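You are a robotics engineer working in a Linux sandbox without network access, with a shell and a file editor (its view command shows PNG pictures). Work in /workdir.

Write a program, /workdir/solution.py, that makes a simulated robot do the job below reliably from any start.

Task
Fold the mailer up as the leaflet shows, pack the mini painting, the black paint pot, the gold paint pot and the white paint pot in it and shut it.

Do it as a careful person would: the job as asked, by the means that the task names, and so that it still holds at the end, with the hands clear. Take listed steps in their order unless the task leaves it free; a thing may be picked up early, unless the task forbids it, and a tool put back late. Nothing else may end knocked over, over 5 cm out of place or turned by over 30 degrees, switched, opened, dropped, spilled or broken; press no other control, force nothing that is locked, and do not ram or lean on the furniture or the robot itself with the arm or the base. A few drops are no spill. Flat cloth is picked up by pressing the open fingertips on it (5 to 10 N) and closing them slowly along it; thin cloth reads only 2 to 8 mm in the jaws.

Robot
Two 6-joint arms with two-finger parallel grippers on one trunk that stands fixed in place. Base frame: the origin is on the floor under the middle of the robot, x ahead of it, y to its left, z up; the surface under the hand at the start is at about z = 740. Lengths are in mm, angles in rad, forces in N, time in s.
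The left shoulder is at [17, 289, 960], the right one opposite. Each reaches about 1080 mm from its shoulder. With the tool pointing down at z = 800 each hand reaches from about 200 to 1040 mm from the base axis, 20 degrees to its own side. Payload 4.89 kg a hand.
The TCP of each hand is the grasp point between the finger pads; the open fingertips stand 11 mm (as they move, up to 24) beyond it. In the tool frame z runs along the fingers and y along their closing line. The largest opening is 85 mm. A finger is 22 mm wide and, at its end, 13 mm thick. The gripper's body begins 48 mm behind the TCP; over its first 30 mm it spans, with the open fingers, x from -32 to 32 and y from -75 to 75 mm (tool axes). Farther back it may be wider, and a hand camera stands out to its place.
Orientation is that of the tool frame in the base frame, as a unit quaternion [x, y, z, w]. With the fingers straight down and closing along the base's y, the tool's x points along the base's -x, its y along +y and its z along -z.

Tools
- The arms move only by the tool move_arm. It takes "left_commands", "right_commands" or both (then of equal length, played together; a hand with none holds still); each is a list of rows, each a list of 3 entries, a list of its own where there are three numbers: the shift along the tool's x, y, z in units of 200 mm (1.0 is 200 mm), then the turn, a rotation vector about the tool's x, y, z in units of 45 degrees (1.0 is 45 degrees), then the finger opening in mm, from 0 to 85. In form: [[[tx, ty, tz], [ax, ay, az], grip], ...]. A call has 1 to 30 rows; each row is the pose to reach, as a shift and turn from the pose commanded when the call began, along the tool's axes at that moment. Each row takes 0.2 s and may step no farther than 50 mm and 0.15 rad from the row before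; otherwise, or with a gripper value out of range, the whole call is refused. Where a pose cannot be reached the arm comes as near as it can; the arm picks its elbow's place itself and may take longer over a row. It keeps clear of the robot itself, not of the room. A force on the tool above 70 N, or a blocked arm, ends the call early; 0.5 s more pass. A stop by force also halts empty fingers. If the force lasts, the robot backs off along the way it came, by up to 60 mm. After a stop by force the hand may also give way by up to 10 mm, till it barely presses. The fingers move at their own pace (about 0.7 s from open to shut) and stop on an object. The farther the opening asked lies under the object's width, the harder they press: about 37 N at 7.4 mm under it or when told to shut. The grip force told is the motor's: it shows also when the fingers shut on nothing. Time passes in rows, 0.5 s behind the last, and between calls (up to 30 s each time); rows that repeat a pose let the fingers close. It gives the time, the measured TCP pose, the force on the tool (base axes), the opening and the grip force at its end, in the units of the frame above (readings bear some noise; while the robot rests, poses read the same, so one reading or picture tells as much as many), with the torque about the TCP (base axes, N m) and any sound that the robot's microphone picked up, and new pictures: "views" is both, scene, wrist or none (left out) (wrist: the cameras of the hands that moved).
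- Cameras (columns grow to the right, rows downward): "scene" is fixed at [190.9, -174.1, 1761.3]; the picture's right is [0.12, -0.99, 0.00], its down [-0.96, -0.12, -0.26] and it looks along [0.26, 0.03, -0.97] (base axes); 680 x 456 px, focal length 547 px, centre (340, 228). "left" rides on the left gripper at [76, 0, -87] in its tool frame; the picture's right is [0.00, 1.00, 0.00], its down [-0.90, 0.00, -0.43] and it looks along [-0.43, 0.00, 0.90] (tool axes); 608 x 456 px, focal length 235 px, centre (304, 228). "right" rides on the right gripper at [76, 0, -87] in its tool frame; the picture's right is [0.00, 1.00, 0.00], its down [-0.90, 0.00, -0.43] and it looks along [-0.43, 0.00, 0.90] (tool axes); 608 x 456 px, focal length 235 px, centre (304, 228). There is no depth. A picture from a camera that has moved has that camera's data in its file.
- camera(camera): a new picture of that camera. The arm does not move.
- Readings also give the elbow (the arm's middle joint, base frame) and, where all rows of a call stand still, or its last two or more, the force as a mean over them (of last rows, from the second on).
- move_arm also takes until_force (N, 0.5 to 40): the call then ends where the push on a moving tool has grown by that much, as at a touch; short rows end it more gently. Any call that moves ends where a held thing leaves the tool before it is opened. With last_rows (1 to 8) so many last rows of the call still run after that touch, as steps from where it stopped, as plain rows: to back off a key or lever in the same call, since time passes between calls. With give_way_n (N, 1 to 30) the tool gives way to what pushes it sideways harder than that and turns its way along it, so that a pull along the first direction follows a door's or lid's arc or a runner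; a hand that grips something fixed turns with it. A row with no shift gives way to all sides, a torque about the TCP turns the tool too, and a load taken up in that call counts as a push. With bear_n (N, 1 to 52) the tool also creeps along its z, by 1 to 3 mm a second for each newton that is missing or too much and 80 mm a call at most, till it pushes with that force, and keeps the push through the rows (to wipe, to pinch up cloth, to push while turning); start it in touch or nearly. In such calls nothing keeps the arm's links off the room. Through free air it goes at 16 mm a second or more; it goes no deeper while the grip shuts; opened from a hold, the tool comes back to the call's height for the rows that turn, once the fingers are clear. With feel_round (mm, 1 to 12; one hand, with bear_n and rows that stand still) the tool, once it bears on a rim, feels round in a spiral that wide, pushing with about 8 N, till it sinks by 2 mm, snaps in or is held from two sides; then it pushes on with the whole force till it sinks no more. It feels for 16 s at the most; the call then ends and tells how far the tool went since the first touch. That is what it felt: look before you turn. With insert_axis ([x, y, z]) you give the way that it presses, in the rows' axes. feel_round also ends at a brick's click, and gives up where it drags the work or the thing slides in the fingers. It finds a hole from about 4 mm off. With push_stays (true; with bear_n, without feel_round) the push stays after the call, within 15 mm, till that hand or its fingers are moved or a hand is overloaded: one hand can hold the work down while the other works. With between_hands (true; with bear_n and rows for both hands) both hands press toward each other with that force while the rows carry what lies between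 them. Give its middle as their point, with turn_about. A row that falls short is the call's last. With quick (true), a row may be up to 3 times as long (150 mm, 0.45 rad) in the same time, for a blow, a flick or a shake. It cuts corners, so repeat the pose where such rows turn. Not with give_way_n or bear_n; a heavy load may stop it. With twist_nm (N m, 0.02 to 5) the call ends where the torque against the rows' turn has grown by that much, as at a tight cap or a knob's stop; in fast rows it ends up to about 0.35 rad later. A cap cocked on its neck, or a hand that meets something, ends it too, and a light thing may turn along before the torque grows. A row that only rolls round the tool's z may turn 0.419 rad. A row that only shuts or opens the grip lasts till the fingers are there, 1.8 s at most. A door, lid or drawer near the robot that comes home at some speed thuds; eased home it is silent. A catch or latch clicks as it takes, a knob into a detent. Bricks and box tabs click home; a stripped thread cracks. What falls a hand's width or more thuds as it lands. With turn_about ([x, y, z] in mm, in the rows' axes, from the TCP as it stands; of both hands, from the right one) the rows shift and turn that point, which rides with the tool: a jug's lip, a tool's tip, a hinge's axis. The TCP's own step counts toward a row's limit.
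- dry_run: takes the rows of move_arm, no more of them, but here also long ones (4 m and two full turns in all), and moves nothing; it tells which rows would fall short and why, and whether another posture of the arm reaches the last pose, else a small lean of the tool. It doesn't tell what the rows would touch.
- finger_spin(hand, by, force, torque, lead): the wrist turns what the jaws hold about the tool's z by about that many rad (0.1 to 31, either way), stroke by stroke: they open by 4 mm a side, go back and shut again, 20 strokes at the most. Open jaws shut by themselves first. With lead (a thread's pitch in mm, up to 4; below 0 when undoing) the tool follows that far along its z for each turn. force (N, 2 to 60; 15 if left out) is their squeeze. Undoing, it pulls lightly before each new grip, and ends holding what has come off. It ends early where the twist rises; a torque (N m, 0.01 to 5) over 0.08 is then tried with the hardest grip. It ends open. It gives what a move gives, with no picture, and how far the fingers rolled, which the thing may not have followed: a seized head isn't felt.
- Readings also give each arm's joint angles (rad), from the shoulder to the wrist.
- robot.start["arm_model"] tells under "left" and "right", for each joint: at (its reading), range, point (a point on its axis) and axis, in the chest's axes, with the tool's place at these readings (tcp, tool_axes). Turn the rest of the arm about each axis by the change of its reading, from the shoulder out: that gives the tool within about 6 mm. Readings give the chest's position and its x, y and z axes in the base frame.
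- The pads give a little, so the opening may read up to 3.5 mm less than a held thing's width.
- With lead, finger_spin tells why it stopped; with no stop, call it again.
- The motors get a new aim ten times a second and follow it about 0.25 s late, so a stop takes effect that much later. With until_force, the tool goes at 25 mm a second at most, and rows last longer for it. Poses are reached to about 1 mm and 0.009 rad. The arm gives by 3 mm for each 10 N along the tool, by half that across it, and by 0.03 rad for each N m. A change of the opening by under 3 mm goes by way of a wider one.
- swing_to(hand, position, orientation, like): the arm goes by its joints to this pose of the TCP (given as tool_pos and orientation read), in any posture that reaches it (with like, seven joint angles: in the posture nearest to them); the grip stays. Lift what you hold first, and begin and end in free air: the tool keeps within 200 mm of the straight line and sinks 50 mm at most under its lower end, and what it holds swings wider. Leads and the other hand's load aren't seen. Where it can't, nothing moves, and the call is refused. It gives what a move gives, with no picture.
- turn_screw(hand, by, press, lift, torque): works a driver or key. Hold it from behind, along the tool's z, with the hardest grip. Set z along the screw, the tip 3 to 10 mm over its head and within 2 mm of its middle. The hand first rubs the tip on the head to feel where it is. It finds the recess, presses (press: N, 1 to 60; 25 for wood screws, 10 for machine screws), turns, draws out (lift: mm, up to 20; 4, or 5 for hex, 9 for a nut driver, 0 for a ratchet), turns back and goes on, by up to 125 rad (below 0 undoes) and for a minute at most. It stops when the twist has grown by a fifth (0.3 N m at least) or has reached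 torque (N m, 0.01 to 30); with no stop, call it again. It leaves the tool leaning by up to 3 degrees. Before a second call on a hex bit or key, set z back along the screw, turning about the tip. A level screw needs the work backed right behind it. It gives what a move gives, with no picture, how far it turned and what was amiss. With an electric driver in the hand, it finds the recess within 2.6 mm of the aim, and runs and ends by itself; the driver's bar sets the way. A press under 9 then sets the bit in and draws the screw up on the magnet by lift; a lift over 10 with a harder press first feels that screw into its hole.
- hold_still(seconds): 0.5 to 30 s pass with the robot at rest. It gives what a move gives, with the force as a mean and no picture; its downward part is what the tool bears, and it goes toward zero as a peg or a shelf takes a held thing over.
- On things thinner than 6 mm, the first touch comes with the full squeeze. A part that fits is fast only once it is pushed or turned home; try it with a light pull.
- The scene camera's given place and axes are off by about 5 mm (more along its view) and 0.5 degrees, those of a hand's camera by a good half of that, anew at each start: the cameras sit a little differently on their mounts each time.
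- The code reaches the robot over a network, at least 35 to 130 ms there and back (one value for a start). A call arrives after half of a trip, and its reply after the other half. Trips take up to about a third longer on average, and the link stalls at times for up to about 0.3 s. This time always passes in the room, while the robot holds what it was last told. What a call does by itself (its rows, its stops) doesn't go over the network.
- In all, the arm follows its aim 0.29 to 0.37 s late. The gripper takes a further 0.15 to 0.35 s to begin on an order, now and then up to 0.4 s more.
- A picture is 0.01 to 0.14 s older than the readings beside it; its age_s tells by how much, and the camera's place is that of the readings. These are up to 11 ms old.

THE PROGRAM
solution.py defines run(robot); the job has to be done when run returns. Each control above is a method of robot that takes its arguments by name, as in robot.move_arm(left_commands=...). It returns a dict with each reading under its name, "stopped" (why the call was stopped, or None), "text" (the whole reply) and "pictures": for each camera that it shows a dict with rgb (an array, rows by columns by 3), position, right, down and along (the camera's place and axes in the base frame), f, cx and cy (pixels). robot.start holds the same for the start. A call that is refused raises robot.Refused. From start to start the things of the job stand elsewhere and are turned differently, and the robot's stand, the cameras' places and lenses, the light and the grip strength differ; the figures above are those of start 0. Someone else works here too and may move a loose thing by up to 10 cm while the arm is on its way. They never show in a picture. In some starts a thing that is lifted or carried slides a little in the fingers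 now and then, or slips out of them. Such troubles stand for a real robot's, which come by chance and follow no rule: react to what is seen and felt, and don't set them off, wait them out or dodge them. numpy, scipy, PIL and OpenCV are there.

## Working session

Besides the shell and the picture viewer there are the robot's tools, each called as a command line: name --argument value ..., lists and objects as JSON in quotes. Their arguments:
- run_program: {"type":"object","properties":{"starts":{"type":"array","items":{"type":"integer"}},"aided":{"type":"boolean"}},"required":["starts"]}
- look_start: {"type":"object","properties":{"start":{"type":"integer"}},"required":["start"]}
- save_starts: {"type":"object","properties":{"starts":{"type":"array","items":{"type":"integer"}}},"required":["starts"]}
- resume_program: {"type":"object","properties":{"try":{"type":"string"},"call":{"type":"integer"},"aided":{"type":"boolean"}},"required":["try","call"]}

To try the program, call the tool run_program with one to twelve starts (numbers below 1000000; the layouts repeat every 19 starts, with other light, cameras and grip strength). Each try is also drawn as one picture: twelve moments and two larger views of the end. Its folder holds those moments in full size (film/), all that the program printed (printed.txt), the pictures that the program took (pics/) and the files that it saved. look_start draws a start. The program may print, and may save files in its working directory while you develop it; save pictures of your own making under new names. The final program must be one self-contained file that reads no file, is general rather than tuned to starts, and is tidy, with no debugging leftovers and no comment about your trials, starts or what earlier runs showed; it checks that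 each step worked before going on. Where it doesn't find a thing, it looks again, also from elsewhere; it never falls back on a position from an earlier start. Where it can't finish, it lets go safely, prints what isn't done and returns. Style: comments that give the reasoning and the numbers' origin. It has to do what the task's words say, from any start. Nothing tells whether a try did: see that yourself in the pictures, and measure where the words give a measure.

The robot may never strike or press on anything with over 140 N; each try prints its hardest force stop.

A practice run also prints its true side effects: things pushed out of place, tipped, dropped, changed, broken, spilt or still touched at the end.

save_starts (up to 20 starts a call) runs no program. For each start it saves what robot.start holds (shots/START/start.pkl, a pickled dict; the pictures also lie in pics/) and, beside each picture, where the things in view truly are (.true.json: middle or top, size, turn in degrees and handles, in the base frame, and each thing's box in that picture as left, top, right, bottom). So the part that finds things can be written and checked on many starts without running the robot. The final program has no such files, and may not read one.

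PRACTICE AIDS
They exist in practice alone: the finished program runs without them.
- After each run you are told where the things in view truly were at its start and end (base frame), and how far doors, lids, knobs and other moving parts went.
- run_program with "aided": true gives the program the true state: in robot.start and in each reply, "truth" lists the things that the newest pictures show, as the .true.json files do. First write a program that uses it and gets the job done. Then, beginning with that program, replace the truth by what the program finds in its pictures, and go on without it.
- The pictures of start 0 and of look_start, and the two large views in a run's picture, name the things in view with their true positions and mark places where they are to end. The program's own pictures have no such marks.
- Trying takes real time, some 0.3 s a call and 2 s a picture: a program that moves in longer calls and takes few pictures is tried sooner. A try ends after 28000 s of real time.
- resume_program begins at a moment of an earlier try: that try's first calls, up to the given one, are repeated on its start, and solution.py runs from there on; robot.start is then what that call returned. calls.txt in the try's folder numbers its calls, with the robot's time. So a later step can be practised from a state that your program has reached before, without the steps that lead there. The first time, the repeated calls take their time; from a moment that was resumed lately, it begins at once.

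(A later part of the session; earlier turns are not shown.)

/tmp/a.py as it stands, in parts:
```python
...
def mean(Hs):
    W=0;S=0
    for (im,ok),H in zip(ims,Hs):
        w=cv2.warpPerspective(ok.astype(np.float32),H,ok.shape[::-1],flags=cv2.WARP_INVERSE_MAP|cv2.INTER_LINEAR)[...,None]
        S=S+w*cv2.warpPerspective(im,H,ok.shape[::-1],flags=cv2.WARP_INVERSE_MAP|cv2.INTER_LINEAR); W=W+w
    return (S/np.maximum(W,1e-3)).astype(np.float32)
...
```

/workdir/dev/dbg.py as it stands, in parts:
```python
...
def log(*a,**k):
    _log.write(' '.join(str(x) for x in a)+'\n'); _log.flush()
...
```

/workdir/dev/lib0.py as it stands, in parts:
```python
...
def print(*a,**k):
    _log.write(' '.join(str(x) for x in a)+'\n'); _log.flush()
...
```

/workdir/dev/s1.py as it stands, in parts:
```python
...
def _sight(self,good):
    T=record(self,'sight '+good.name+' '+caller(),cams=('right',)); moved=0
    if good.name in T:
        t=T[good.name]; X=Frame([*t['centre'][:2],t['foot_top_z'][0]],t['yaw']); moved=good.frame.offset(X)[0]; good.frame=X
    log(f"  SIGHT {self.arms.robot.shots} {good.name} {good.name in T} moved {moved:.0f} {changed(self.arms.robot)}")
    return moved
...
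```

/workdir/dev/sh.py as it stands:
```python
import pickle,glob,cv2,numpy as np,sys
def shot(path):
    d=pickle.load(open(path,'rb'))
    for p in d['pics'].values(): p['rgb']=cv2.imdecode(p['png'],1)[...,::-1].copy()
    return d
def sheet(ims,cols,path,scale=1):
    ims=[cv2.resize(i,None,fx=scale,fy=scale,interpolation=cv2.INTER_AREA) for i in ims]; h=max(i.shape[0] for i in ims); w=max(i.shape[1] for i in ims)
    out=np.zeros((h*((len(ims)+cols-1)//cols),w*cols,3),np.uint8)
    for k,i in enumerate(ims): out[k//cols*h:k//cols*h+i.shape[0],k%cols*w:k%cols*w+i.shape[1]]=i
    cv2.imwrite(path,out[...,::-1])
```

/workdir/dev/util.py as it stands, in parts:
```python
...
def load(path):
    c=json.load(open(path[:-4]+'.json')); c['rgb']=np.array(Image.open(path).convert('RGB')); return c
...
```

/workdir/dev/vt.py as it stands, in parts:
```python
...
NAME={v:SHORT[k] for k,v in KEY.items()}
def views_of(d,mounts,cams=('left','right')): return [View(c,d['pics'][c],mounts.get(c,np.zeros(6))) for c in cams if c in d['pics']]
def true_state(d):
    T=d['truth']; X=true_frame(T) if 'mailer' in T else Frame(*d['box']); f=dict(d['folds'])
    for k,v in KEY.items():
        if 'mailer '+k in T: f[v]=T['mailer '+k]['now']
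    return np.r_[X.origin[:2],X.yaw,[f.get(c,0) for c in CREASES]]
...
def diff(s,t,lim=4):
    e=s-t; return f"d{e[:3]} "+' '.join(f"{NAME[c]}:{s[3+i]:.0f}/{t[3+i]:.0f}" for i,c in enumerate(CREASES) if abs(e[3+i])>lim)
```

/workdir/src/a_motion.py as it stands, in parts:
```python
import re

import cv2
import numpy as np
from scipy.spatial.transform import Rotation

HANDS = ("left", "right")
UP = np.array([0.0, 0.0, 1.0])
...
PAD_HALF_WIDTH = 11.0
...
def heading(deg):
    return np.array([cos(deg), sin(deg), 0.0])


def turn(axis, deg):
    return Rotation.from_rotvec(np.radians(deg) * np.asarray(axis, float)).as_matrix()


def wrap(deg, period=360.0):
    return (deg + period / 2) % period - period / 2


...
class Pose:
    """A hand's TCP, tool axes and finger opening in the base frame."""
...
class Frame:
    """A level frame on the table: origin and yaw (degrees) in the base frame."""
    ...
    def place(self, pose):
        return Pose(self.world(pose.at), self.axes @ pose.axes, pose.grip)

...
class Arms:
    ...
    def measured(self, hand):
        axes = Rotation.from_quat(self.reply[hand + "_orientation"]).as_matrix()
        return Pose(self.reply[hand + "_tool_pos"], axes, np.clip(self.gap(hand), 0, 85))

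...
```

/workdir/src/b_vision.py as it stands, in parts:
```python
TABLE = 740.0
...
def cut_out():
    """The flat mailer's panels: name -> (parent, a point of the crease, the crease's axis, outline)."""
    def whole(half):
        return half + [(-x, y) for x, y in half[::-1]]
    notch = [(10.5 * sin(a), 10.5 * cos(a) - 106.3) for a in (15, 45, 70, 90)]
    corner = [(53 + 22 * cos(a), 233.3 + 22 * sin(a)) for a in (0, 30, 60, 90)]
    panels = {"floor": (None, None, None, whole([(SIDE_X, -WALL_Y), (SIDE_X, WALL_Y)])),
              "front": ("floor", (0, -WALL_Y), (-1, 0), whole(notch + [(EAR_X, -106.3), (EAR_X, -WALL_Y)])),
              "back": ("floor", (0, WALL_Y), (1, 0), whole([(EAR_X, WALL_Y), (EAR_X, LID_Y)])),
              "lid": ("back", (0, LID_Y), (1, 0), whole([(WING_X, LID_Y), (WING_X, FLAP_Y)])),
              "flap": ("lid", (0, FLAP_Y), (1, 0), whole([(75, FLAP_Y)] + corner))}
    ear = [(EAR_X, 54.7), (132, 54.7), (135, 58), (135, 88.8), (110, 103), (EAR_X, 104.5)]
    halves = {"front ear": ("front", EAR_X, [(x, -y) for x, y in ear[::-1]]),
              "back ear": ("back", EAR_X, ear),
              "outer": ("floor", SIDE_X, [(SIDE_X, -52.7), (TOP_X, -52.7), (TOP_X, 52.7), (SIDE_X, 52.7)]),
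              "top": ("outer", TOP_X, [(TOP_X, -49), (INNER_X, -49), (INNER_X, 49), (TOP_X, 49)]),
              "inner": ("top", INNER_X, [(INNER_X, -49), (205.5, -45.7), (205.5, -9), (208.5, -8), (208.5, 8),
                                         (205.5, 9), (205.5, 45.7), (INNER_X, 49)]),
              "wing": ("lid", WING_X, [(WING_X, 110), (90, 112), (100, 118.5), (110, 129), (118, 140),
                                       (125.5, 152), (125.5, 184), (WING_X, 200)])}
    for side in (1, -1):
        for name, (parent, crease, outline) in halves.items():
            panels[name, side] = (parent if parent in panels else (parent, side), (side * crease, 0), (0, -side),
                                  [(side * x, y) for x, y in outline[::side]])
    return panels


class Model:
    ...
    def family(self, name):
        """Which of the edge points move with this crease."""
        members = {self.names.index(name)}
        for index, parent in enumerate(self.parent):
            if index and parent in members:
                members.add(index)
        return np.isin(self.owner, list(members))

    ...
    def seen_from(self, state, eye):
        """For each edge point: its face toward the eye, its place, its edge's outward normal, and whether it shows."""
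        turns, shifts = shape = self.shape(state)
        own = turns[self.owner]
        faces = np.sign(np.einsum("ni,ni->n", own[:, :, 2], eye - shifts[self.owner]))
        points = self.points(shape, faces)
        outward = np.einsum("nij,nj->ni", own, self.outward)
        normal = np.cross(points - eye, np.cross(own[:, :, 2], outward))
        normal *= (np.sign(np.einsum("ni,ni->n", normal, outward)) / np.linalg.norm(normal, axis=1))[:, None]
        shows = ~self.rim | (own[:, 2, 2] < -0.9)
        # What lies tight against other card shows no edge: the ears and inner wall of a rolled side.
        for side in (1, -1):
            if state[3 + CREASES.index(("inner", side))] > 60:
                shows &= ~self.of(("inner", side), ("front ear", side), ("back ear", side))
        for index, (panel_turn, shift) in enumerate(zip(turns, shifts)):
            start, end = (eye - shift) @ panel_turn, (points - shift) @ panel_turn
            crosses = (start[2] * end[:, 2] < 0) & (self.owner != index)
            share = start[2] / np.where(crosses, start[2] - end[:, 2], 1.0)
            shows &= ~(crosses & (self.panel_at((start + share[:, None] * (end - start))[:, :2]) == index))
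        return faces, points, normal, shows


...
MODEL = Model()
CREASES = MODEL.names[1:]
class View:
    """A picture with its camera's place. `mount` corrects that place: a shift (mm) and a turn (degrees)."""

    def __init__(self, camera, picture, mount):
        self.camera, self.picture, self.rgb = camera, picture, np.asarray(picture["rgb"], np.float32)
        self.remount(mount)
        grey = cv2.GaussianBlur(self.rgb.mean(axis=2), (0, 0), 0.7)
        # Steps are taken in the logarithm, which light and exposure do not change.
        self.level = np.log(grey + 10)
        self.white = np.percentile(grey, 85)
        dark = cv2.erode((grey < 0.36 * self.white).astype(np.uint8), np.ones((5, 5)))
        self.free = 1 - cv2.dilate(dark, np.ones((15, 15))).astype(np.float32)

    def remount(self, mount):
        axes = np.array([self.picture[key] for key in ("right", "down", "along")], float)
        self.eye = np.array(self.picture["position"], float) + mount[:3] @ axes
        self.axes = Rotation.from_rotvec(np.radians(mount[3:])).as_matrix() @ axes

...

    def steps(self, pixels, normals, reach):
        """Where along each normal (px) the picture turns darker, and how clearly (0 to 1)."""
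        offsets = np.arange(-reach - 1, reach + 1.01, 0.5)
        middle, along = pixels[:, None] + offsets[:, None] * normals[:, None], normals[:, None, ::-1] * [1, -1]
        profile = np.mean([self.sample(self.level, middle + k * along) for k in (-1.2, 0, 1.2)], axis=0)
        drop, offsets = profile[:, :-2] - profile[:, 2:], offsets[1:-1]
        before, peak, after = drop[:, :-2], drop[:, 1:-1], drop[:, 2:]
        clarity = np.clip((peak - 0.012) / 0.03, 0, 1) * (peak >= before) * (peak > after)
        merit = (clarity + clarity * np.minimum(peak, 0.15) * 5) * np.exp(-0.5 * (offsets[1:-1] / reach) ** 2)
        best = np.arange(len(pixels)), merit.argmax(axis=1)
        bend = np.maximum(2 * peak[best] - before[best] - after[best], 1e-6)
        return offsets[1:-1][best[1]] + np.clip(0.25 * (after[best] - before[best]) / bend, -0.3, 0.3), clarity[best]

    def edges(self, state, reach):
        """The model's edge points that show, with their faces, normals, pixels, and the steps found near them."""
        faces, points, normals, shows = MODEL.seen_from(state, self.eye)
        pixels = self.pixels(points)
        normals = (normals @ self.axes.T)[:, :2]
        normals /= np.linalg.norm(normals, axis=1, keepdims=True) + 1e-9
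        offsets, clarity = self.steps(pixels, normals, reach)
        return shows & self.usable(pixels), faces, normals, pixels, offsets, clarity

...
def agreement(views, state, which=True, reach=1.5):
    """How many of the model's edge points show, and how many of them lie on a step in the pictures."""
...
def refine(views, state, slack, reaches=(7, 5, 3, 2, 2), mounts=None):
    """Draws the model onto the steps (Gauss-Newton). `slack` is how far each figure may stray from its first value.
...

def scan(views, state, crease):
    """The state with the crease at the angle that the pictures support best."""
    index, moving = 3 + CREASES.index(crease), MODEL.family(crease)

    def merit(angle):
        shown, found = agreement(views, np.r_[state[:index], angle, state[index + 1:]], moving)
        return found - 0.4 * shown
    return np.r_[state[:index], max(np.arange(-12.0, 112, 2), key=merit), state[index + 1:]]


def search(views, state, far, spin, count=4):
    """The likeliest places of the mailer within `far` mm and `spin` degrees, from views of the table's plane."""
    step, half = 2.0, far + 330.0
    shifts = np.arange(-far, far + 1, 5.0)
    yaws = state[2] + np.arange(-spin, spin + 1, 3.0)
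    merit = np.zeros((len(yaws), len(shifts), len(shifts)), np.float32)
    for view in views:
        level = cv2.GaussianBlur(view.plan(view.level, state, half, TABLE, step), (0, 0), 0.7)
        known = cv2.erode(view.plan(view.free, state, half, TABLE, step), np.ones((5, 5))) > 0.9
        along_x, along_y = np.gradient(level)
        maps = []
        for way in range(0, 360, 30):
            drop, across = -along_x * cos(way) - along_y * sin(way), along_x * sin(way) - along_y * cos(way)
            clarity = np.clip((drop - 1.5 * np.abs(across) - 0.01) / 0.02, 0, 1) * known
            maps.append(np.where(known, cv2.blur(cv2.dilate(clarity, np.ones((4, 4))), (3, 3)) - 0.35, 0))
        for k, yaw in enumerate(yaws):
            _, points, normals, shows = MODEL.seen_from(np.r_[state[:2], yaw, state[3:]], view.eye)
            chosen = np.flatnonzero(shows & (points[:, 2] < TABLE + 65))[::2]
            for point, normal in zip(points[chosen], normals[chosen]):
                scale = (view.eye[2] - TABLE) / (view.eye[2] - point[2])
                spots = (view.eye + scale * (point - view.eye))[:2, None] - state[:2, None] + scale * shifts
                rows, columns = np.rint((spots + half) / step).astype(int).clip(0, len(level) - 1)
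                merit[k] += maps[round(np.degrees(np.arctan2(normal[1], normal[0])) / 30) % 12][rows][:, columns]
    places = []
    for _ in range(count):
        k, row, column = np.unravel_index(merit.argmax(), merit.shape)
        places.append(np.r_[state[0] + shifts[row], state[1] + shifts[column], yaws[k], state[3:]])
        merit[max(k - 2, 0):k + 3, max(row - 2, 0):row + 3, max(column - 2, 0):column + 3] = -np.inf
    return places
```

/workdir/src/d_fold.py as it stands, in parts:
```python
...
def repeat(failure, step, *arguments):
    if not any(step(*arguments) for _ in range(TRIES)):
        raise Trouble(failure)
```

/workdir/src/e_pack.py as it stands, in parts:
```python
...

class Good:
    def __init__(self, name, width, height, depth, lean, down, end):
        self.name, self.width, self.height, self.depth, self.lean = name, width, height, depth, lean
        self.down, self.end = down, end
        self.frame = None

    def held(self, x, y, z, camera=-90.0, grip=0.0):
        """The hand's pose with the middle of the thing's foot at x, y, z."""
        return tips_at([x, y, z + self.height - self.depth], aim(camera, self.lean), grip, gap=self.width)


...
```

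View /workdir/tmp/a.png

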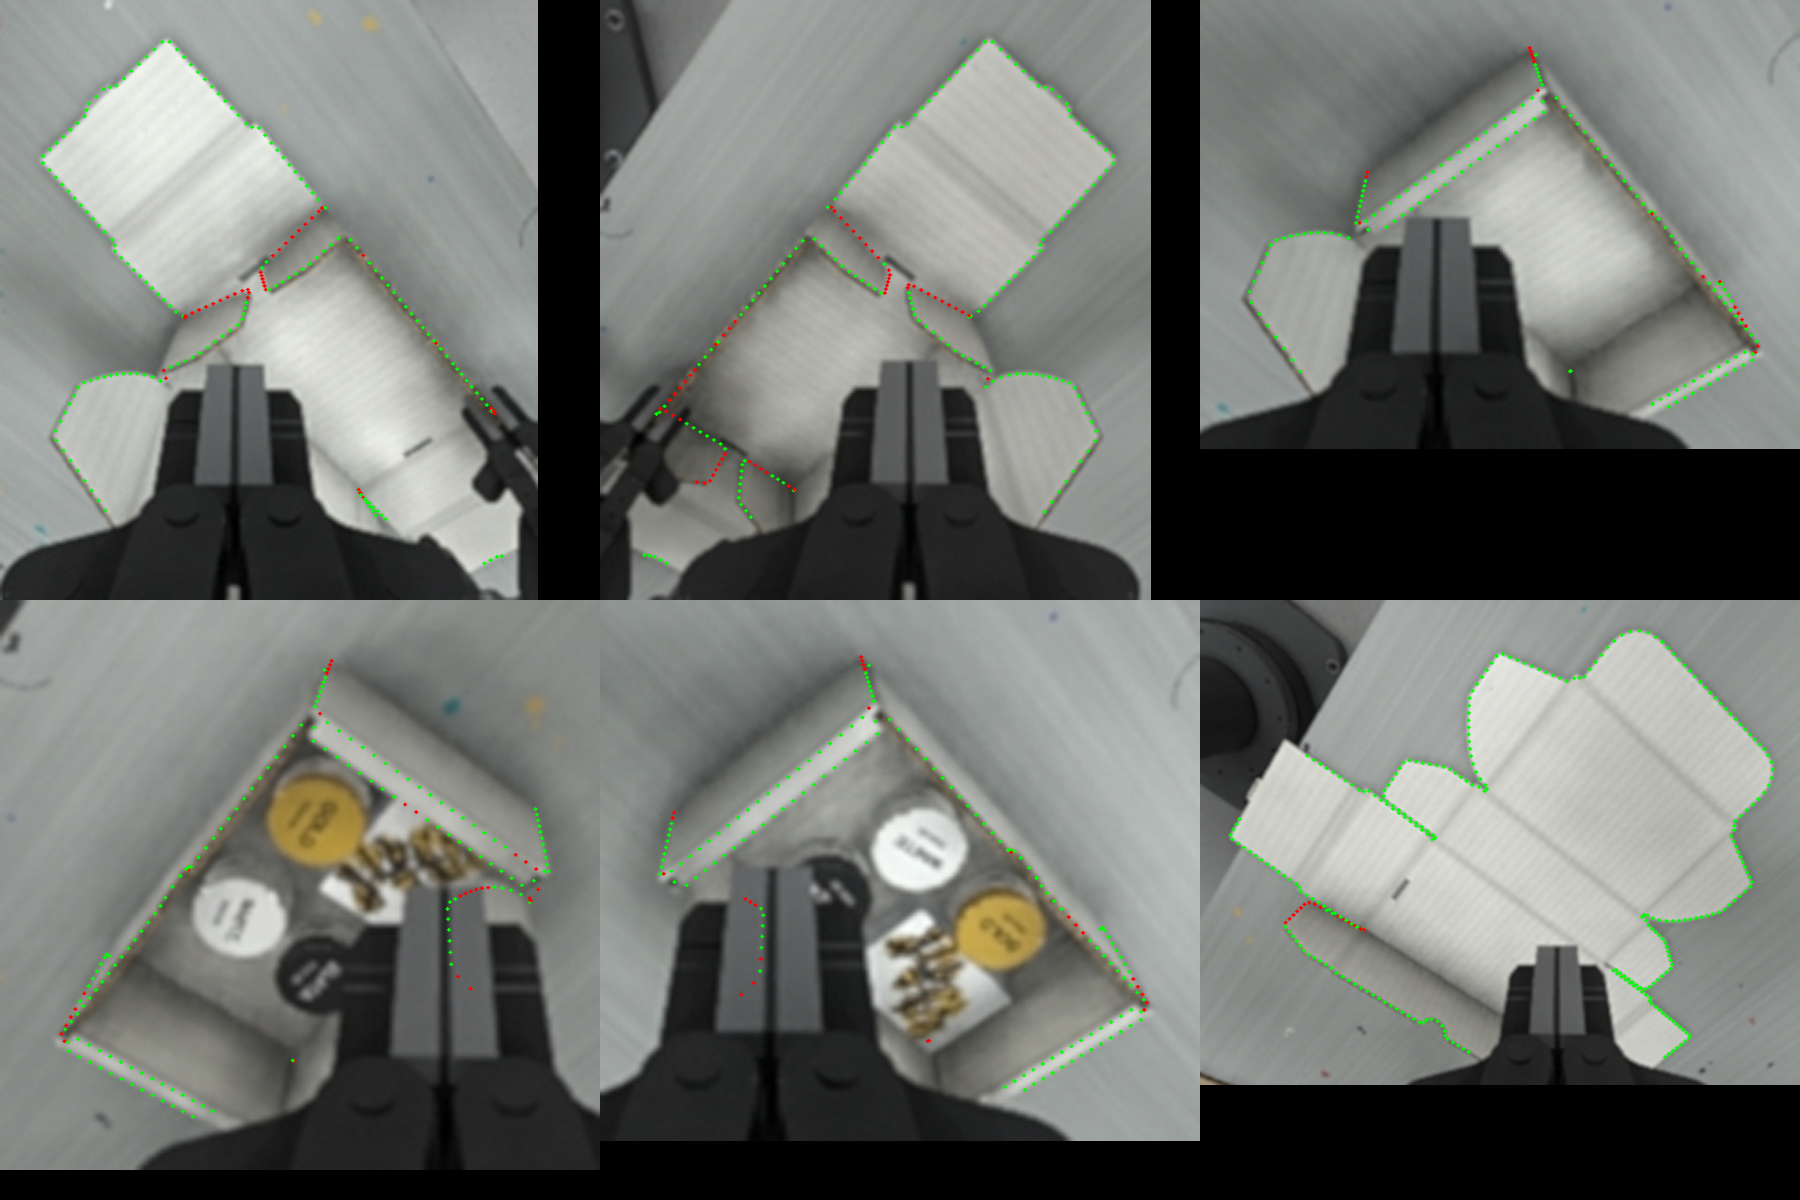

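```bash
cd /workdir; python3 - <<'E'
p='/workdir/src/b_vision.py'; s=open(p).read()
s=s.replace('''        return faces, points, normal, shows
''','''        return faces, points, normal, shows, np.abs(own[:, 2, 2]) < 0.8
''')
s=s.replace('''    def __init__(self, camera, picture, mount):
        self.camera, self.picture, self.rgb = camera, picture, np.asarray(picture["rgb"], np.float32)
        self.remount(mount)
''','''    def __init__(self, camera, picture, mount, hands):
        self.camera, self.picture, self.rgb = camera, picture, np.asarray(picture["rgb"], np.float32)
        self.remount(mount)
''')
s=s.replace('''        self.free = 1 - cv2.dilate(dark, np.ones((15, 15))).astype(np.float32)
''','''        for hand, side in product(hands, (1, -1)):
            corners = product((-PAD_HALF_WIDTH, PAD_HALF_WIDTH), side * (hand.grip / 2 + np.array([0, 8])), (-45, 0))
            finger = hand.tip + np.array(list(corners)) @ hand.axes.T
            if np.all((finger - self.eye) @ self.axes[2] > 20):
                cv2.fillConvexPoly(dark, cv2.convexHull(self.pixels(finger).astype(np.int32)), 1)
        self.free = 1 - cv2.dilate(dark, np.ones((13, 13))).astype(np.float32)
        warmth = np.log((self.rgb[..., 0] + 10) / (self.rgb[..., 2] + 10))
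        self.warmth = warmth - np.percentile(warmth[grey > 0.5 * self.white], 30)
''')
s=s.replace('''    def steps(self, pixels, normals, reach):
        """Where along each normal (px) the picture turns darker, and how clearly (0 to 1)."""''','''    def steps(self, pixels, normals, reach, shaded):
        """Where along each normal (px) the picture turns darker, and how clearly (0 to 1)."""''')
s=s.replace('''        before, peak, after = drop''','''        drop = np.where(shaded[:, None], np.maximum(drop, -0.6 * drop), drop)
        before, peak, after = drop''')
s=s.replace('''faces, points, normals, shows = MODEL.seen_from(state, self.eye)''','''faces, points, normals, shows, standing = MODEL.seen_from(state, self.eye)''')
s=s.replace('self.steps(pixels, normals, reach)','self.steps(pixels, normals, reach, standing)')
s=s.replace('_, points, normals, shows = MODEL.seen_from(np.r_','_, points, normals, shows, _ = MODEL.seen_from(np.r_')
a=s.index('def scan('); b=s.index('def search(')
s=s[:a]+'''def scan(views, state, crease, span):
    """The state with the crease at the angle, within `span` degrees, that the pictures support best."""
    index, moving = 3 + CREASES.index(crease), MODEL.family(crease)

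    def bent(angle):
        return np.r_[state[:index], angle, state[index + 1:]]

    def merit(angle):
        total = 2 * np.exp(-((angle - state[index]) / 12) ** 2)
        for view in views:
            shows, _, _, pixels, _, clarity = view.edges(bent(angle), 1.5)
            # A step that another edge of the mailer explains is no evidence.
            apart = cdist(pixels[shows & moving], pixels[shows & ~moving]).min(axis=1, initial=99) > 3.5
            total += np.sum((clarity[shows & moving] - 0.45) * apart)
        return total
    return bent(max(np.arange(max(-16, state[index] - span), min(116, state[index] + span + 1), 2), key=merit))


'''+s[b:]
s+='''

def table_edge(views, before):
    """The x of the table's front edge: the longest line along y that all views put in one place."""
    step, merit = 2.0, 0.0
    middle, half = (before - 420, 50), 400
    for view in views:
        colour = np.log(view.plan(cv2.GaussianBlur(view.rgb, (0, 0), 0.7), middle, half, TABLE, step) + 10)
        along_x, along_y = (np.abs(slope).max(axis=2) for slope in np.gradient(cv2.blur(colour, (7, 1)), axis=(0, 1)))
        known = cv2.erode(view.plan(view.free, middle, half, TABLE, step), np.ones((5, 5))) > 0.9
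        line = np.clip((along_x - 2 * along_y - 0.008) / 0.02, 0, 1) * known
        merit += np.sqrt(cv2.dilate(line.astype(np.float32), np.ones((7, 1))).mean(axis=1) * 1.0)
    return middle[0] - half + step * np.argmax(cv2.blur(merit, (1, 5)))


class Good:
    """A thing to pack, known by its top face: `tone` weighs red, green and blue so that the face stands out."""

    def __init__(self, name, size, height, tone, shares):
        self.name, self.size, self.height, self.tone, self.shares = name, size, height, np.float32(tone), shares
        self.width, self.round = size[1], size[0] == size[1]
        self.frame = None

    def outline(self, yaw):
        """Points round the top face and their outward normals."""
        if self.round:
            normals = np.array([heading(a) for a in range(0, 360, 12)])
            return normals[:, :2] * self.width / 2, normals[:, :2]
        normals = np.repeat([heading(a) for a in range(0, 360, 90)], 7, axis=0)
        points = (normals + normals[:, [1, 0, 2]] * np.tile(np.linspace(-0.85, 0.85, 7), 4)[:, None]) * [*self.size, 0] / 2
        return (points @ turn(UP, yaw).T)[:, :2], (normals @ turn(UP, yaw).T)[:, :2]

    def match(self, view, frame, far, yaws, step, straddle):
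        """The best place of the top face within `far` mm of `frame`, and the share of its outline that shows."""
        inner, outer = round(far / step), round(48 / step)
        top, count = frame.origin[2] + self.height, 2 * inner + 1

        def plan(image):
            return view.plan(np.float32(image), frame.origin, (inner + outer) * step, top, step)

        def shifted(image, by):
            row, column = np.rint(np.divide(by, step)).astype(int) + outer
            return image[row:row + count, column:column + count]
        tone = plan(np.log(view.rgb + 10) @ self.tone)
        grey, warmth, inside = plan(view.rgb.mean(axis=2)) / view.white, plan(view.warmth), plan(np.ones_like(view.level))
        tone[inside < 0.99] = np.nan
        window = (round(0.7 * self.size[0] / step),) * 2
        fits = np.ones((count, count), bool)
        for kind, share in zip(((grey < 0.5) & (warmth < 0.5), warmth > 0.7, (grey > 0.6) & (warmth < 0.2)), self.shares):
            fits &= shifted(cv2.blur(np.float32(kind), window), (0, 0)) >= share
        best = 0.0, frame
        for yaw in yaws:
            steps = [shifted(tone, point - straddle * normal) - shifted(tone, point + straddle * normal)
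                     for point, normal in zip(*self.outline(yaw))]
            merit = np.nan_to_num(np.tanh(np.array(steps) / 0.15)).mean(axis=0) * fits
            row, column = np.unravel_index(merit.argmax(), merit.shape)
            if merit[row, column] > best[0]:
                best = merit[row, column], Frame(frame.origin + step * np.array([row - inner, column - inner, 0]), yaw)
        return best

    def find(self, views, frame, far):
        """Its frame (the middle of its foot) and the view that shows it best, or None."""
        rough = [self.match(view, frame, far, [0] if self.round else range(0, 180, 6), 2.0, 2.5) + (view,) for view in views]
        merit, frame, view = max(rough, key=lambda found: found[0])
        if merit < 0.45:
            return None
        yaws = [0] if self.round else frame.yaw + np.arange(-5, 6)
        return self.match(view, frame, 4, yaws, 0.5, 1.0)[1], view, merit


def make_goods():
    """The shares are the least parts of a top face that are dark, golden and pale."""
    return [Good("mini painting", (50, 70), 17, (0, 0, 1), (0.02, 0.03, 0.1)),
            Good("black paint pot", (40, 40), 23, (-0.3, -0.3, -0.3), (0.6, 0, 0)),
            Good("gold paint pot", (40, 40), 23, (1, 0, -1), (0, 0.6, 0)),
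            Good("white paint pot", (40, 40), 23, (0, 0, 1), (0, 0, 0.7))]
'''
open(p,'w').write(s)
p='/workdir/src/a_motion.py'; s=open(p).read()
s=s.replace('import re\n','import re\nfrom itertools import product\n').replace('from scipy.spatial.transform','from scipy.spatial.distance import cdist\nfrom scipy.spatial.transform')
open(p,'w').write(s)
p='/workdir/src/e_pack.py'; s=open(p).read()
s=s.replace('class Good:','class OldGood:'); open(p,'w').write(s)
p='/workdir/dev/vt.py'; s=open(p).read()
s=s.replace("mounts.get(c,np.zeros(6))) for","mounts.get(c,np.zeros(6)),[Pose(*d['hands'][h]) for h in HANDS]) for")
open(p,'w').write(s)
E
cat > /tmp/t2.py <<'E'
exec(open('/workdir/dev/vt.py').read())
R='/workdir/runs/040_start53/shot%03d.pkl'
mounts=pickle.load(open('/workdir/tmp/m53.pkl','rb'))
for n,cs in ((11,['front']),(13,['flap']),(15,['back','flap']),(17,['back','front']),(18,[('back ear',1),('front ear',1),('back ear',-1)]),(21,[('back ear',-1),('front ear',-1)]),(22,[('outer',-1)]),(24,[('outer',1)]),(26,['lid']),(47,[('wing',1),('wing',-1)]),(49,[('wing',1),('wing',-1),'lid'])):
    d=shot(R%n); V=views_of(d,mounts); t=true_state(d)
    s=refine(V,t,np.r_[50,50,20,np.where(np.abs(t[3:])>5,3,1.5)]); a=agreement(V,s); print(n,diff(s,t),f"{a[1]:.0f}/{a[0]:.0f}",end=' | ')
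    for c in cs:
        i=3+CREASES.index(c); r=[]
        for a0 in (0,45,95):
            u=s.copy(); u[i]=a0; r.append(round(scan(V,u,c,120)[i]))
        print(c,f"true {t[i]:.0f}",r,end='; ')
    print()
print('goods')
for n in range(29,45):
    d=shot(R%n); V=views_of(d,mounts); o=''
    for g in make_goods():
        if g.name not in d['truth']: continue
        t=d['truth'][g.name]; f=Frame([t['centre'][0]+30,t['centre'][1]-20,t['foot_top_z'][0]],0); r=g.find(V,f,110)
        o+=f" {g.name[:4]} "+('none' if r is None else f"{(r[0].origin[:2]-t['centre'][:2])} {'' if g.round else round(wrap(r[0].yaw-t['yaw'],180))} {r[2]:.2f}")
    print(n,o)
for st in (38,42,43,44,46,49,53,54):
    d=shot(f'/workdir/runs/040_start{st}/shot001.pkl'); V=views_of(d,{},('left','right','scene')); t=true_state(d); t0=time.time()
    P=search(V,np.r_[620,180,-55,np.zeros(16)],300,90); t1=time.time()-t0
    r=[]
    for p in P:
        s=refine(V,p,np.r_[50,50,20,np.full(16,0.3)]); a=agreement(V,s,reach=3); r.append(f"{(s-t)[:3]} {a[1]:.0f}/{a[0]:.0f}")
    o=''; t0=time.time()
    for g in make_goods():
        q=d['truth'][g.name]; f=g.find(V[1:],Frame([620,-150,746],0),380)
        o+=f" {g.name[:4]} "+('none' if f is None else f"{(f[0].origin[:2]-q['centre'][:2])} {f[1].camera[0]} {f[2]:.2f}")
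    print(st,f"{t1:.1f}s",r[:3],'edge',table_edge(V,t[0]),'\n   ',o,f"{time.time()-t0:.1f}s")
E
python3 /tmp/t2.py
```

```text
11 d[-0.9  1.1 -0. ]  534/550 | front true 84 [86, 86, 86]; 
13 d[-0.5  1.1 -0. ]  530/553 | flap true 48 [46, 46, 46]; 
15 d[-0.   1.7  0.1]  380/428 | back true 87 [86, 86, 86]; flap true 48 [46, 46, 46]; 
17 d[-0.5  1.3  0.2]  310/351 | back true 84 [84, 84, 84]; front true 84 [84, 84, 84]; 
18 d[-0.3  0.8  0.3] rbe:102/98 268/305 | ('back ear', 1) true 98 [100, 100, 100]; ('front ear', 1) true 96 [96, 96, 96]; ('back ear', -1) true -12 [-12, -12, -12]; 
21 d[-0.9  0.9  0.1]  296/334 | ('back ear', -1) true 97 [98, 98, 98]; ('front ear', -1) true 99 [98, 98, 98]; 
22 d[0.  0.8 0. ]  289/337 | ('outer', -1) true 42 [40, 40, 40]; 
24 d[-0.9  1.2  0.2]  250/295 | ('outer', 1) true 42 [40, 40, 40]; 
26 d[-0.9  0.8  0.4]  302/320 | lid true 2 [-2, -2, -2]; 
47 d[-0.5  1.4 -0. ] B:89/83 308/329 | ('wing', 1) true 88 [48, 46, 94]; ('wing', -1) true 0 [0, 0, 0]; 
49 d[-0.2  1.3  0.1] B:88/83 267/290 | ('wing', 1) true 88 [48, 48, 94]; ('wing', -1) true 88 [76, 46, 94]; lid true 1 [4, 4, 4]; 
goods
29  mini [-1.5  1.5] 1 0.91 blac [-0.5  0. ]  0.99 gold [-1.5 -0.5]  1.00 whit [-3.  -0.5]  0.74
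30  mini [-1.   2.5] -1 0.81 blac [0.5 1. ]  0.51 gold [-0.5  1. ]  0.62 whit [-2.5  0. ]  0.53
31  mini none blac none gold none
32  mini none blac none gold none whit [-1.   5.5]  0.61
33  mini none blac [-1.5  1.5]  1.00 gold [-3.  2.]  0.99 whit [-2.5  2. ]  1.00
34  blac [-3.5  1.5]  0.99 gold [-5.   1.5]  0.91 whit [-3.   1.5]  0.98
35  mini none blac [-2.5  1.5]  0.74 gold none whit [79.5 53. ]  0.46
36  mini none blac [-3.  2.]  1.00 gold none whit [44.5  3. ]  0.47
37  blac none gold [-1.   1.5]  1.00 whit [-1.5  2. ]  1.00
38  blac none gold [-1.5  2. ]  1.00 whit [-2.  2.]  1.00
39  mini [ -7.  -27.5] 3 0.47 blac [129.5 -81. ]  0.71 gold [-3.5  2. ]  1.00
40  mini [-34.5  28.5] -5 0.55 blac [-3.   2.5]  1.00 gold [0. 1.]  0.98 whit [46.5  2.5]  0.48
41  blac none gold none whit [-1.   1.5]  1.00
42  blac none gold none whit [-1.   1.5]  1.00
43  mini [9.5 8.5] 89 0.57 blac [36.  57.5]  0.57 gold [-0.5  0.5]  0.99 whit [-24.5   2. ]  0.73
44  mini [-9.  0.] 3 0.58 blac [-3.   2.5]  1.00 gold [-1.5  1. ]  0.98 whit [0.5 1. ]  0.99
38 10.2s ['[ 1.4 -1.9  0.1] 893/906', '[ 1.4 -2.   0.1] 892/906', '[3.2 3.6 0.1] 817/912'] edge 356.0 
     mini [0. 5.] r 1.00 blac [ 1.5 -1. ] s 1.00 gold [-1. -1.] s 0.98 whit [2. 3.] r 1.00 4.7s
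42 8.7s ['[ 3.  -4.2 -0.6] 756/1022', '[ 2.2 -8.5 -0.3] 770/1023', '[ 3.6 -0.1 -0.3] 674/1019'] edge 303.0 
     mini [ 2.  -5.5] s 0.93 blac [ 0. -7.] s 1.00 gold [ 3.5 -2. ] r 0.99 whit [2.5 0. ] r 1.00 4.6s
43 7.9s ['[ 0.4 -1.2  0.1] 819/851', '[0.6 1.  0. ] 796/852', '[ 0.3 -2.4  0.1] 817/850'] edge 454.0 
     mini [-0.5 -0.5] s 0.93 blac [-1. -1.] s 1.00 gold [-2.5  2. ] s 0.99 whit [-1.5 -0.5] s 1.00 4.5s
44 7.8s ['[ 3.6  0.3 -0. ] 929/1007', '[ 5.8 -4.  -0.1] 874/1004', '[ 2.   4.9 -0.3] 801/1012'] edge 311.0 
     mini [  5.5 -11.5] s 0.86 blac [4. 0.] r 0.98 gold [ 4.5 -0.5] r 0.96 whit [3.5 1.5] r 1.00 5.1s
46 9.0s ['[-0.4 -1.1 -0.1] 881/962', '[-1.6 -2.8 -0.1] 870/961', '[ 2.7  6.2 -0.2] 626/957'] edge 303.0 
     mini [-6. -3.] s 0.92 blac [-5.5 -2.5] s 1.00 gold [-5.5 -2. ] s 0.99 whit [-3.  -4.5] s 1.00 4.7s
49 8.8s ['[-5.7 -2.3 -0.6] 680/956', '[  2.9 -13.8   0.2] 646/963', '[-6.1 -1.7 -0.5] 651/958'] edge 601.0 
     mini [  1.  -10.5] s 0.91 blac [ -0.5 -12. ] s 1.00 gold [  0.  -10.5] s 0.99 whit [  1.5 -11.5] s 1.00 5.0s
53 9.3s ['[ 0.8 -2.7 -0.2] 908/927', '[ 0.5 -2.6 -0.2] 907/927', '[ 1.9 -2.5 -0.3] 908/928'] edge 354.0 
     mini [ 1.  -7.5] s 0.85 blac [ 1. -7.] s 1.00 gold [ 1.  -5.5] s 0.99 whit [ 3.5 -7.5] s 1.00 5.3s
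54 9.2s ['[-1.8 -1.7 -0.4] 757/774', '[-1.9 -1.6 -0.4] 757/774', '[-1.8 -1.8 -0.4] 755/774'] edge 350.0 
     mini [-3.   1.5] r 0.88 blac [-3.  1.] r 1.00 gold [-3.  -0.5] r 1.00 whit [-4.  0.] r 1.00 5.8s
```

```bash
cd /workdir; cat > /tmp/t3.py <<'E'
exec(open('/workdir/dev/vt.py').read())
R='/workdir/runs/040_start53/shot%03d.pkl'
mounts=pickle.load(open('/workdir/tmp/m53.pkl','rb')); ims=[]
g=make_goods()[0]
for n,k in ((30,0),(32,0),(36,0),(44,0),(45,0),(45,1)):
    d=shot(R%n); v=views_of(d,mounts)[k]; t=d['truth'][g.name]
    im=v.plan(v.rgb,t['centre'],70,t['foot_top_z'][1],0.35).astype(np.uint8)
    for p,_ in zip(*g.outline(t['yaw'])): cv2.circle(im,tuple(np.rint((p[::-1]+70)/0.35).astype(int)),2,(255,0,0),-1)
    ims.append(im); print(n,v.white,t['foot_top_z'],t['size'])
sheet(ims,3,'/workdir/tmp/a.png')
E
python3 /tmp/t3.py
```

```text
30 170.2052 [746.0, 763.0] [50.0, 70.0, 17.0]
32 156.28178 [743.0, 760.0] [50.0, 70.0, 17.0]
36 155.4997 [743.0, 760.0] [50.0, 70.0, 17.0]
44 152.00096 [743.0, 760.0] [50.0, 70.0, 17.0]
45 160.2409 [743.0, 760.0] [50.0, 70.0, 17.0]
45 166.36864 [743.0, 760.0] [50.0, 70.0, 17.0]
```

View /workdir/tmp/a.png

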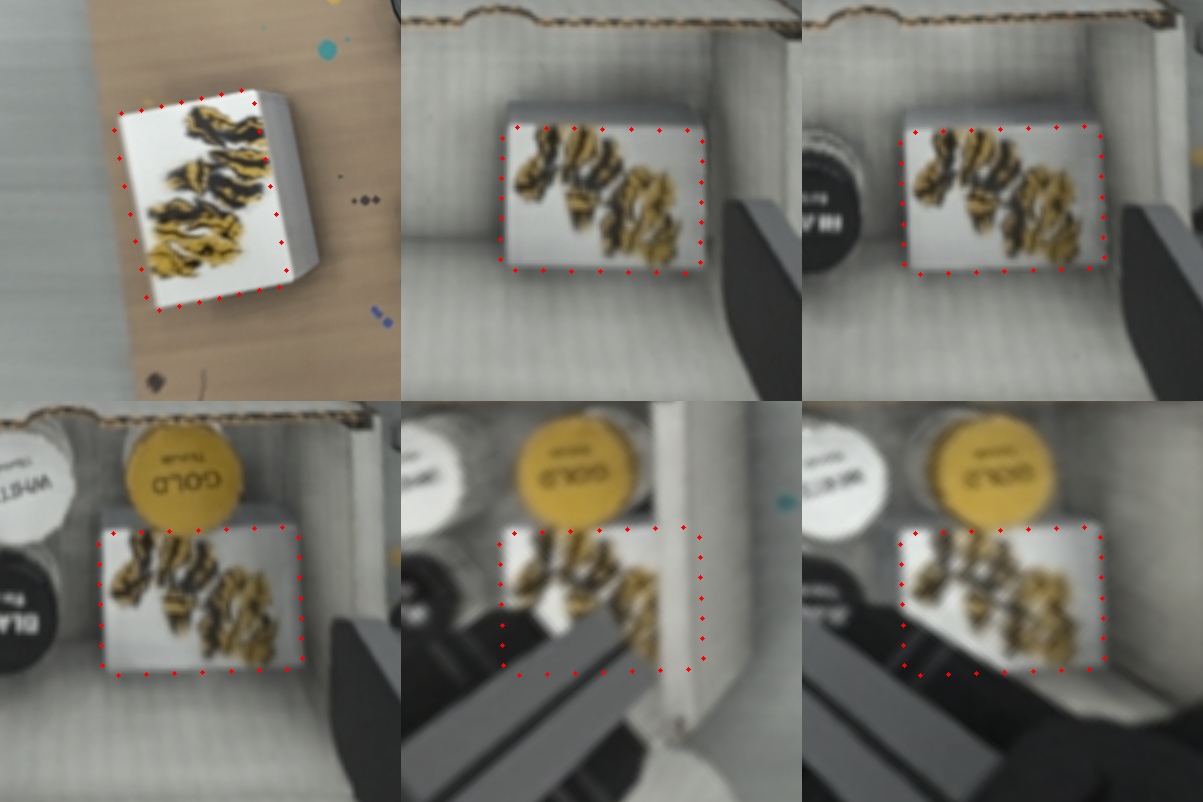

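```bash
cd /workdir; python3 - <<'E'
p='/workdir/src/b_vision.py'; s=open(p).read()
s=s.replace("round(0.7 * self.size[0] / step)","round(0.7 * self.width / step)")
s=s.replace("np.nan_to_num(np.tanh(np.array(steps) / 0.15)).mean(axis=0)","np.nan_to_num(np.tanh(np.array(steps) / 0.12)).clip(0).mean(axis=0)")
s=s.replace('(50, 70), 17, (0, 0, 1), (0.02, 0.03, 0.1)','(50, 70), 17, (0.4, 0.3, 0.3), (0.02, 0.03, 0.15)')
s=s.replace("2.0, 2.5) + (view,)","2.0, 2.0) + (view,)")
open(p,'w').write(s)
E
cat > /tmp/t2.py <<'E'
exec(open('/workdir/dev/vt.py').read())
R='/workdir/runs/040_start53/shot%03d.pkl'
mounts=pickle.load(open('/workdir/tmp/m53.pkl','rb'))
for n in range(29,46):
    d=shot(R%n); V=views_of(d,mounts); o=''
    for g in make_goods():
        if g.name not in d['truth']: continue
        t=d['truth'][g.name]; f=Frame([t['centre'][0]+30,t['centre'][1]-20,t['foot_top_z'][0]],0); r=g.find(V,f,110)
        o+=f" {g.name[:4]} "+('none' if r is None else f"{(r[0].origin[:2]-t['centre'][:2])} {'' if g.round else round(wrap(r[0].yaw-t['yaw'],180))} {r[2]:.2f}")
    print(n,o)
from PIL import Image
for st in range(19):
    d=pickle.load(open(f'/workdir/shots/{st}/start.pkl','rb')); import lay
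    hands=[Pose(d[h+'_tool_pos'],Rotation.from_quat(d[h+'_orientation']).as_matrix(),85) for h in HANDS]
    V=[View(c,d['pictures'][c],np.zeros(6),hands) for c in ('right','scene')]; o=''
    for g in make_goods():
        q=lay.L[st][g.name]; f=g.find(V,Frame([620,-150,746],0),380)
        o+=f" {g.name[:4]} "+('none' if f is None else f"{(f[0].origin[:2]-q['centre'][:2]).round().astype(int)}{f[1].camera[0]} {f[2]:.2f}")
    print(st,o)
E
python3 /tmp/t2.py
```

```text
29  mini [-1.5  1.5] 1 0.98 blac [-0.5  0. ]  0.99 gold [-1.5 -0.5]  1.00 whit [-3.  -0.5]  0.78
30  mini [-1.   2.5] 0 0.89 blac [11.   1.5]  0.50 gold [-0.5  0.5]  0.63 whit [-2.5  0. ]  0.53
31  mini none blac none gold none
32  mini none blac none gold none whit [-0.5  5. ]  0.60
33  mini none blac [-1.5  1.5]  1.00 gold [-3.  2.]  0.99 whit [-2.5  2. ]  1.00
34  blac [-3.5  1.5]  0.96 gold [-5.   1.5]  0.89 whit [-3.   1.5]  0.98
35  mini none blac [-2.5  2. ]  0.77 gold none whit [80. 53.]  0.45
36  mini none blac [-3.   1.5]  0.99 gold none whit [-22.5  35.5]  0.50
37  blac none gold [-1.   1.5]  1.00 whit [-1.5  2. ]  1.00
38  blac none gold [-1.5  2. ]  1.00 whit [-2.  2.]  1.00
39  mini [ -6. -20.] -13 0.59 blac [129.5 -81. ]  0.66 gold [-3.5  2. ]  1.00
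40  mini [-2.  0.] -1 0.85 blac [-3.   2.5]  0.98 gold [0. 1.]  0.99 whit [46.5  2.5]  0.50
41  blac none gold none whit [-1.   1.5]  1.00
42  blac none gold none whit [-1.   1.5]  1.00
43  mini [-46.5   7.5] -90 0.69 blac [36.  57.5]  0.57 gold [-0.5  0.5]  0.99 whit [-23.5   3. ]  0.75
44  mini [-2.5  0. ] -1 0.88 blac [-3.   2.5]  0.98 gold [-1.5  1. ]  0.99 whit [0.5 1. ]  0.97
45  mini [-6.  0.] -4 0.66 blac [-2.5  4. ]  0.78 gold [-2.  2.]  0.98 whit [-0.5  1. ]  1.00
0  mini [-2  4]r 0.96 blac [ 0 -8]s 1.00 gold [-1  3]r 0.99 whit [-1 -9]s 1.00
1  mini [ 0 -7]s 0.93 blac [-4  6]s 0.83 gold [-2 -2]s 0.91 whit [ 2 -6]s 1.00
2  mini [ 2 -8]s 0.92 blac [ 1 -6]s 1.00 gold [-3  0]r 0.98 whit [ 3 -6]s 1.00
3  mini [-4 -7]s 0.94 blac [-4 -9]s 1.00 gold [ -6 -11]s 0.95 whit [-6 -8]s 1.00
4  mini [ 6 -4]s 0.93 blac [ 4 -5]s 1.00 gold [-4 -6]r 0.99 whit [ 6 -6]s 1.00
5  mini [2 6]s 0.95 blac [2 6]s 1.00 gold [2 8]s 0.99 whit [2 4]s 1.00
6  mini [ -2 -10]s 0.93 blac [-2 -9]s 0.99 gold [-1 -7]s 0.95 whit [2 0]r 1.00
7  mini [-8 -6]s 0.92 blac [-7 -6]s 1.00 gold [-8 -8]s 0.97 whit [ 4 -2]r 1.00
8  mini [0 2]r 0.94 blac [1 0]r 0.83 gold [2 0]r 0.98 whit [0 1]r 1.00
9  mini [-12  12]s 0.94 blac [-14  12]s 1.00 gold [-2  2]r 0.98 whit [-13  13]s 1.00
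10  mini [2 3]r 0.96 blac [0 4]r 1.00 gold [1 2]r 0.99 whit [2 3]r 1.00
11  mini [-8  1]s 0.93 blac [-10   0]s 1.00 gold [-12   1]s 0.97 whit [-9  0]s 1.00
12  mini [ 1 -2]s 0.91 blac [ 0 -2]s 1.00 gold [ 2 -4]r 0.98 whit [ 2 -2]r 1.00
13  mini [2 6]s 0.93 blac [3 0]r 1.00 gold [4 0]r 0.99 whit [4 2]r 1.00
14  mini [-14   0]s 0.93 blac [-12   0]s 1.00 gold [-10  -2]s 0.96 whit [-12  -2]s 1.00
15  mini [-4  1]r 0.96 blac [2 2]s 1.00 gold [-2  0]r 0.99 whit [4 2]s 1.00
16  mini [-1  5]s 0.92 blac [-2  5]s 1.00 gold [2 0]r 0.99 whit [2 0]r 1.00
17  mini [ 0 -6]r 0.96 blac [0 3]s 0.99 gold [-1  0]s 0.95 whit [ 0 -4]r 1.00
18  mini [-2  0]r 0.96 blac [3 6]s 1.00 gold [-1 -3]r 0.99 whit [ 0 -1]r 1.00
```

```bash
cd /workdir; cat > /tmp/t3.py <<'E'
exec(open('/workdir/dev/vt.py').read())
np.set_printoptions(precision=2)
R='/workdir/runs/040_start53/shot%03d.pkl'
mounts=pickle.load(open('/workdir/tmp/m53.pkl','rb'))
def stats(v,t):
    w=v.plan(v.warmth,t['centre'],24,t['foot_top_z'][1],1.); g=v.plan(v.rgb.mean(2),t['centre'],24,t['foot_top_z'][1],1.)/v.white
    return f"warm{np.percentile(w,[10,30,70,90,97])} grey{np.percentile(g,[3,10,30,70,90])}"
for n in (29,30,32,36,44):
    d=shot(R%n); print(n,stats(views_of(d,mounts)[0],d['truth']['mini painting']))
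for st in (38,42,43,44,46,49,54):
    d=shot(f'/workdir/runs/040_start{st}/shot001.pkl'); v=views_of(d,{},('right',))[0]; t=d['truth']['mini painting']
    b=dict(t); b['centre']=(np.array(t['centre'])+d['truth']['gold paint pot']['centre'])/2
    print(st,stats(v,t),'board',np.median(v.plan(v.warmth,b['centre'],8,746,1.)).round(2),'gold',np.median(v.plan(v.warmth,d['truth']['gold paint pot']['centre'],10,769,1.)).round(2))
E
python3 /tmp/t3.py
```

```text
29 warm[0.01 0.05 0.46 0.79 0.98] grey[0.31 0.46 0.71 1.32 1.44]
30 warm[0.01 0.03 0.37 0.74 0.97] grey[0.28 0.37 0.62 1.17 1.33]
32 warm[0.02 0.04 0.36 0.57 0.66] grey[0.31 0.4  0.56 0.98 1.11]
36 warm[0.02 0.05 0.34 0.56 0.65] grey[0.3  0.38 0.52 0.9  1.07]
44 warm[0.02 0.05 0.36 0.55 0.63] grey[0.3  0.38 0.52 0.86 1.11]
38 warm[-0.14 -0.03  0.33  0.58  0.85] grey[0.3  0.38 0.59 1.1  1.2 ] board 0.28 gold 0.86
42 warm[-0.03  0.03  0.29  0.45  0.57] grey[0.45 0.53 0.7  1.16 1.32] board 0.3 gold 1.05
43 warm[-0.03  0.03  0.39  0.66  0.97] grey[0.31 0.41 0.63 1.24 1.36] board 0.31 gold 1.04
44 warm[0.01 0.02 0.06 0.2  0.26] grey[0.65 0.88 1.18 1.29 1.31] board 0.27 gold 0.71
46 warm[0.02 0.08 0.28 0.46 0.6 ] grey[0.39 0.46 0.61 1.08 1.32] board 0.28 gold 0.87
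49 warm[-0.02  0.07  0.3   0.45  0.56] grey[0.5  0.61 0.78 1.15 1.35] board 0.3 gold 0.82
54 warm[0.01 0.07 0.4  0.64 0.81] grey[0.29 0.39 0.58 1.12 1.27] board 0.3 gold 1.05
```

```bash
cd /workdir; python3 - <<'E'
p='/workdir/src/b_vision.py'; s=open(p).read()
s=s.replace('''        for kind, share in zip(((grey < 0.5) & (warmth < 0.5), warmth > 0.7, (grey > 0.6) & (warmth < 0.2)), self.shares):
            fits &= shifted(cv2.blur(np.float32(kind), window), (0, 0)) >= share
''','''        kinds = {"dark": grey < 0.7, "warm": warmth > 0.2, "gold": warmth > 0.5, "pale": (grey > 0.65) & (warmth < 0.15)}
        for kind, share in self.shares.items():
            fits &= shifted(cv2.blur(np.float32(kinds[kind]), window), (0, 0)) >= share
''')
s=s.replace('(0.02, 0.03, 0.15))','{"warm": 0.06, "pale": 0.15})').replace('(0.6, 0, 0))','{"dark": 0.6})').replace('(0, 0.6, 0))','{"gold": 0.6})').replace('(0, 0, 0.7))','{"pale": 0.7})')
open(p,'w').write(s)
E
sed -i 's/for st in range(19)/for st in (1,6,8,11)/' /tmp/t2.py; python3 /tmp/t2.py; cat dev/kin.py
```

```text
29  mini [-1.5  1.5] 1 0.98 blac [-0.5  0. ]  0.99 gold [-1.5 -0.5]  1.00 whit [-3.  -0.5]  0.78
30  mini [-1.   2.5] 0 0.89 blac [ 74. -79.]  0.59 gold [-0.5  0.5]  0.63 whit [-2.5  0. ]  0.53
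31  mini [-8. -8.] 89 0.73 blac none gold none
32  mini [-1.5  1. ] 0 0.91 blac none gold none whit [-0.5  5. ]  0.60
33  mini none blac [-1.5  1.5]  1.00 gold [-3.  2.]  0.99 whit [-2.5  2. ]  1.00
34  blac [-3.5  1.5]  0.96 gold [-5.   1.5]  0.89 whit [-3.   1.5]  0.98
35  mini [-2.  -0.5] 0 0.92 blac [-2.5  2. ]  0.77 gold none whit [80. 53.]  0.45
36  mini [-1.5  0.5] -1 0.92 blac [-3.   1.5]  0.99 gold none whit [-22.5  35.5]  0.50
37  blac [ 62.5 -38. ]  0.47 gold [-1.   1.5]  1.00 whit [-1.5  2. ]  1.00
38  blac none gold [-1.5  2. ]  1.00 whit [-2.  2.]  1.00
39  mini [-37.   -6.5] 2 0.70 blac [129.5 -81. ]  0.66 gold [-3.5  2. ]  1.00
40  mini [-1.  0.] -1 0.85 blac [-3.   2.5]  0.98 gold [0. 1.]  0.99 whit [46.5  2.5]  0.50
41  blac [ 51. -38.]  0.47 gold none whit [-1.   1.5]  1.00
42  blac none gold none whit [-1.   1.5]  1.00
43  mini [-4. 40.] 4 0.69 blac [ 0.  73.5]  0.70 gold [-0.5  0.5]  0.99 whit [-23.5   3. ]  0.75
44  mini [-1.  0.] -1 0.88 blac [-3.   2.5]  0.98 gold [-1.5  1. ]  0.99 whit [0.5 1. ]  0.97
45  mini [-2.  0.] -1 0.82 blac [-2.5  4. ]  0.78 gold [-2.  2.]  0.98 whit [-0.5  1. ]  1.00
1  mini [ 8 -4]r 0.97 blac [-4  6]s 0.83 gold [-2 -2]s 0.91 whit [ 2 -6]s 1.00
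6  mini [ -2 -10]s 0.93 blac [-2 -9]s 0.99 gold [-1 -7]s 0.95 whit [2 0]r 1.00
8  mini [0 2]r 0.94 blac [1 0]r 0.83 gold [2 0]r 0.98 whit [0 1]r 1.00
11  mini [-8  1]s 0.93 blac [-10   0]s 1.00 gold [-12   1]s 0.97 whit [-9  0]s 1.00
import numpy as np
from scipy.spatial.transform import Rotation as Rot
def rod(a,t):
    K=np.array([[0,-a[2],a[1]],[a[2],0,-a[0]],[-a[1],a[0],0]]); return np.eye(3)+np.sin(t)*K+(1-np.cos(t))*K@K
class Arm:
    def __init__(s,start,h):
        m=start['arm_model'][h]; s.idx=[0,1,3,4,5,6]
        s.at=np.array(m['at'])[s.idx]; s.rng=np.array(m['range'])[s.idx]
        s.pt=np.array(m['point'])[s.idx]+[0,0,960]; s.ax=np.array(m['axis'])[s.idx]; s.ax/=np.linalg.norm(s.ax,axis=1)[:,None]
        s.tcp=np.array(m['tcp'])+[0,0,960]; s.R=np.array(m['tool_axes']).T
    def fk(s,q):
        R=np.eye(3); t=np.zeros(3); P=[];A=[]
        for i in range(6):
            P.append(R@s.pt[i]+t); A.append(R@s.ax[i])
            r=rod(s.ax[i],q[i]-s.at[i]); t=t+R@(s.pt[i]-r@s.pt[i]); R=R@r
        return R@s.tcp+t,R@s.R,np.array(P),np.array(A)
    def ik(s,p,R,q0,n=30):
        q=np.array(q0,float)
        for _ in range(n):
            p1,R1,P,A=s.fk(q); e=np.r_[p-p1,300*Rot.from_matrix(R@R1.T).as_rotvec()]
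            if np.abs(e).max()<0.05: break
            J=np.r_[np.cross(A,p1-P).T,300*A.T]
            d=J.T@np.linalg.solve(J@J.T+25*np.eye(6),e); q+=d*min(1,0.3/np.abs(d).max())
        return q,np.linalg.norm(e)
```

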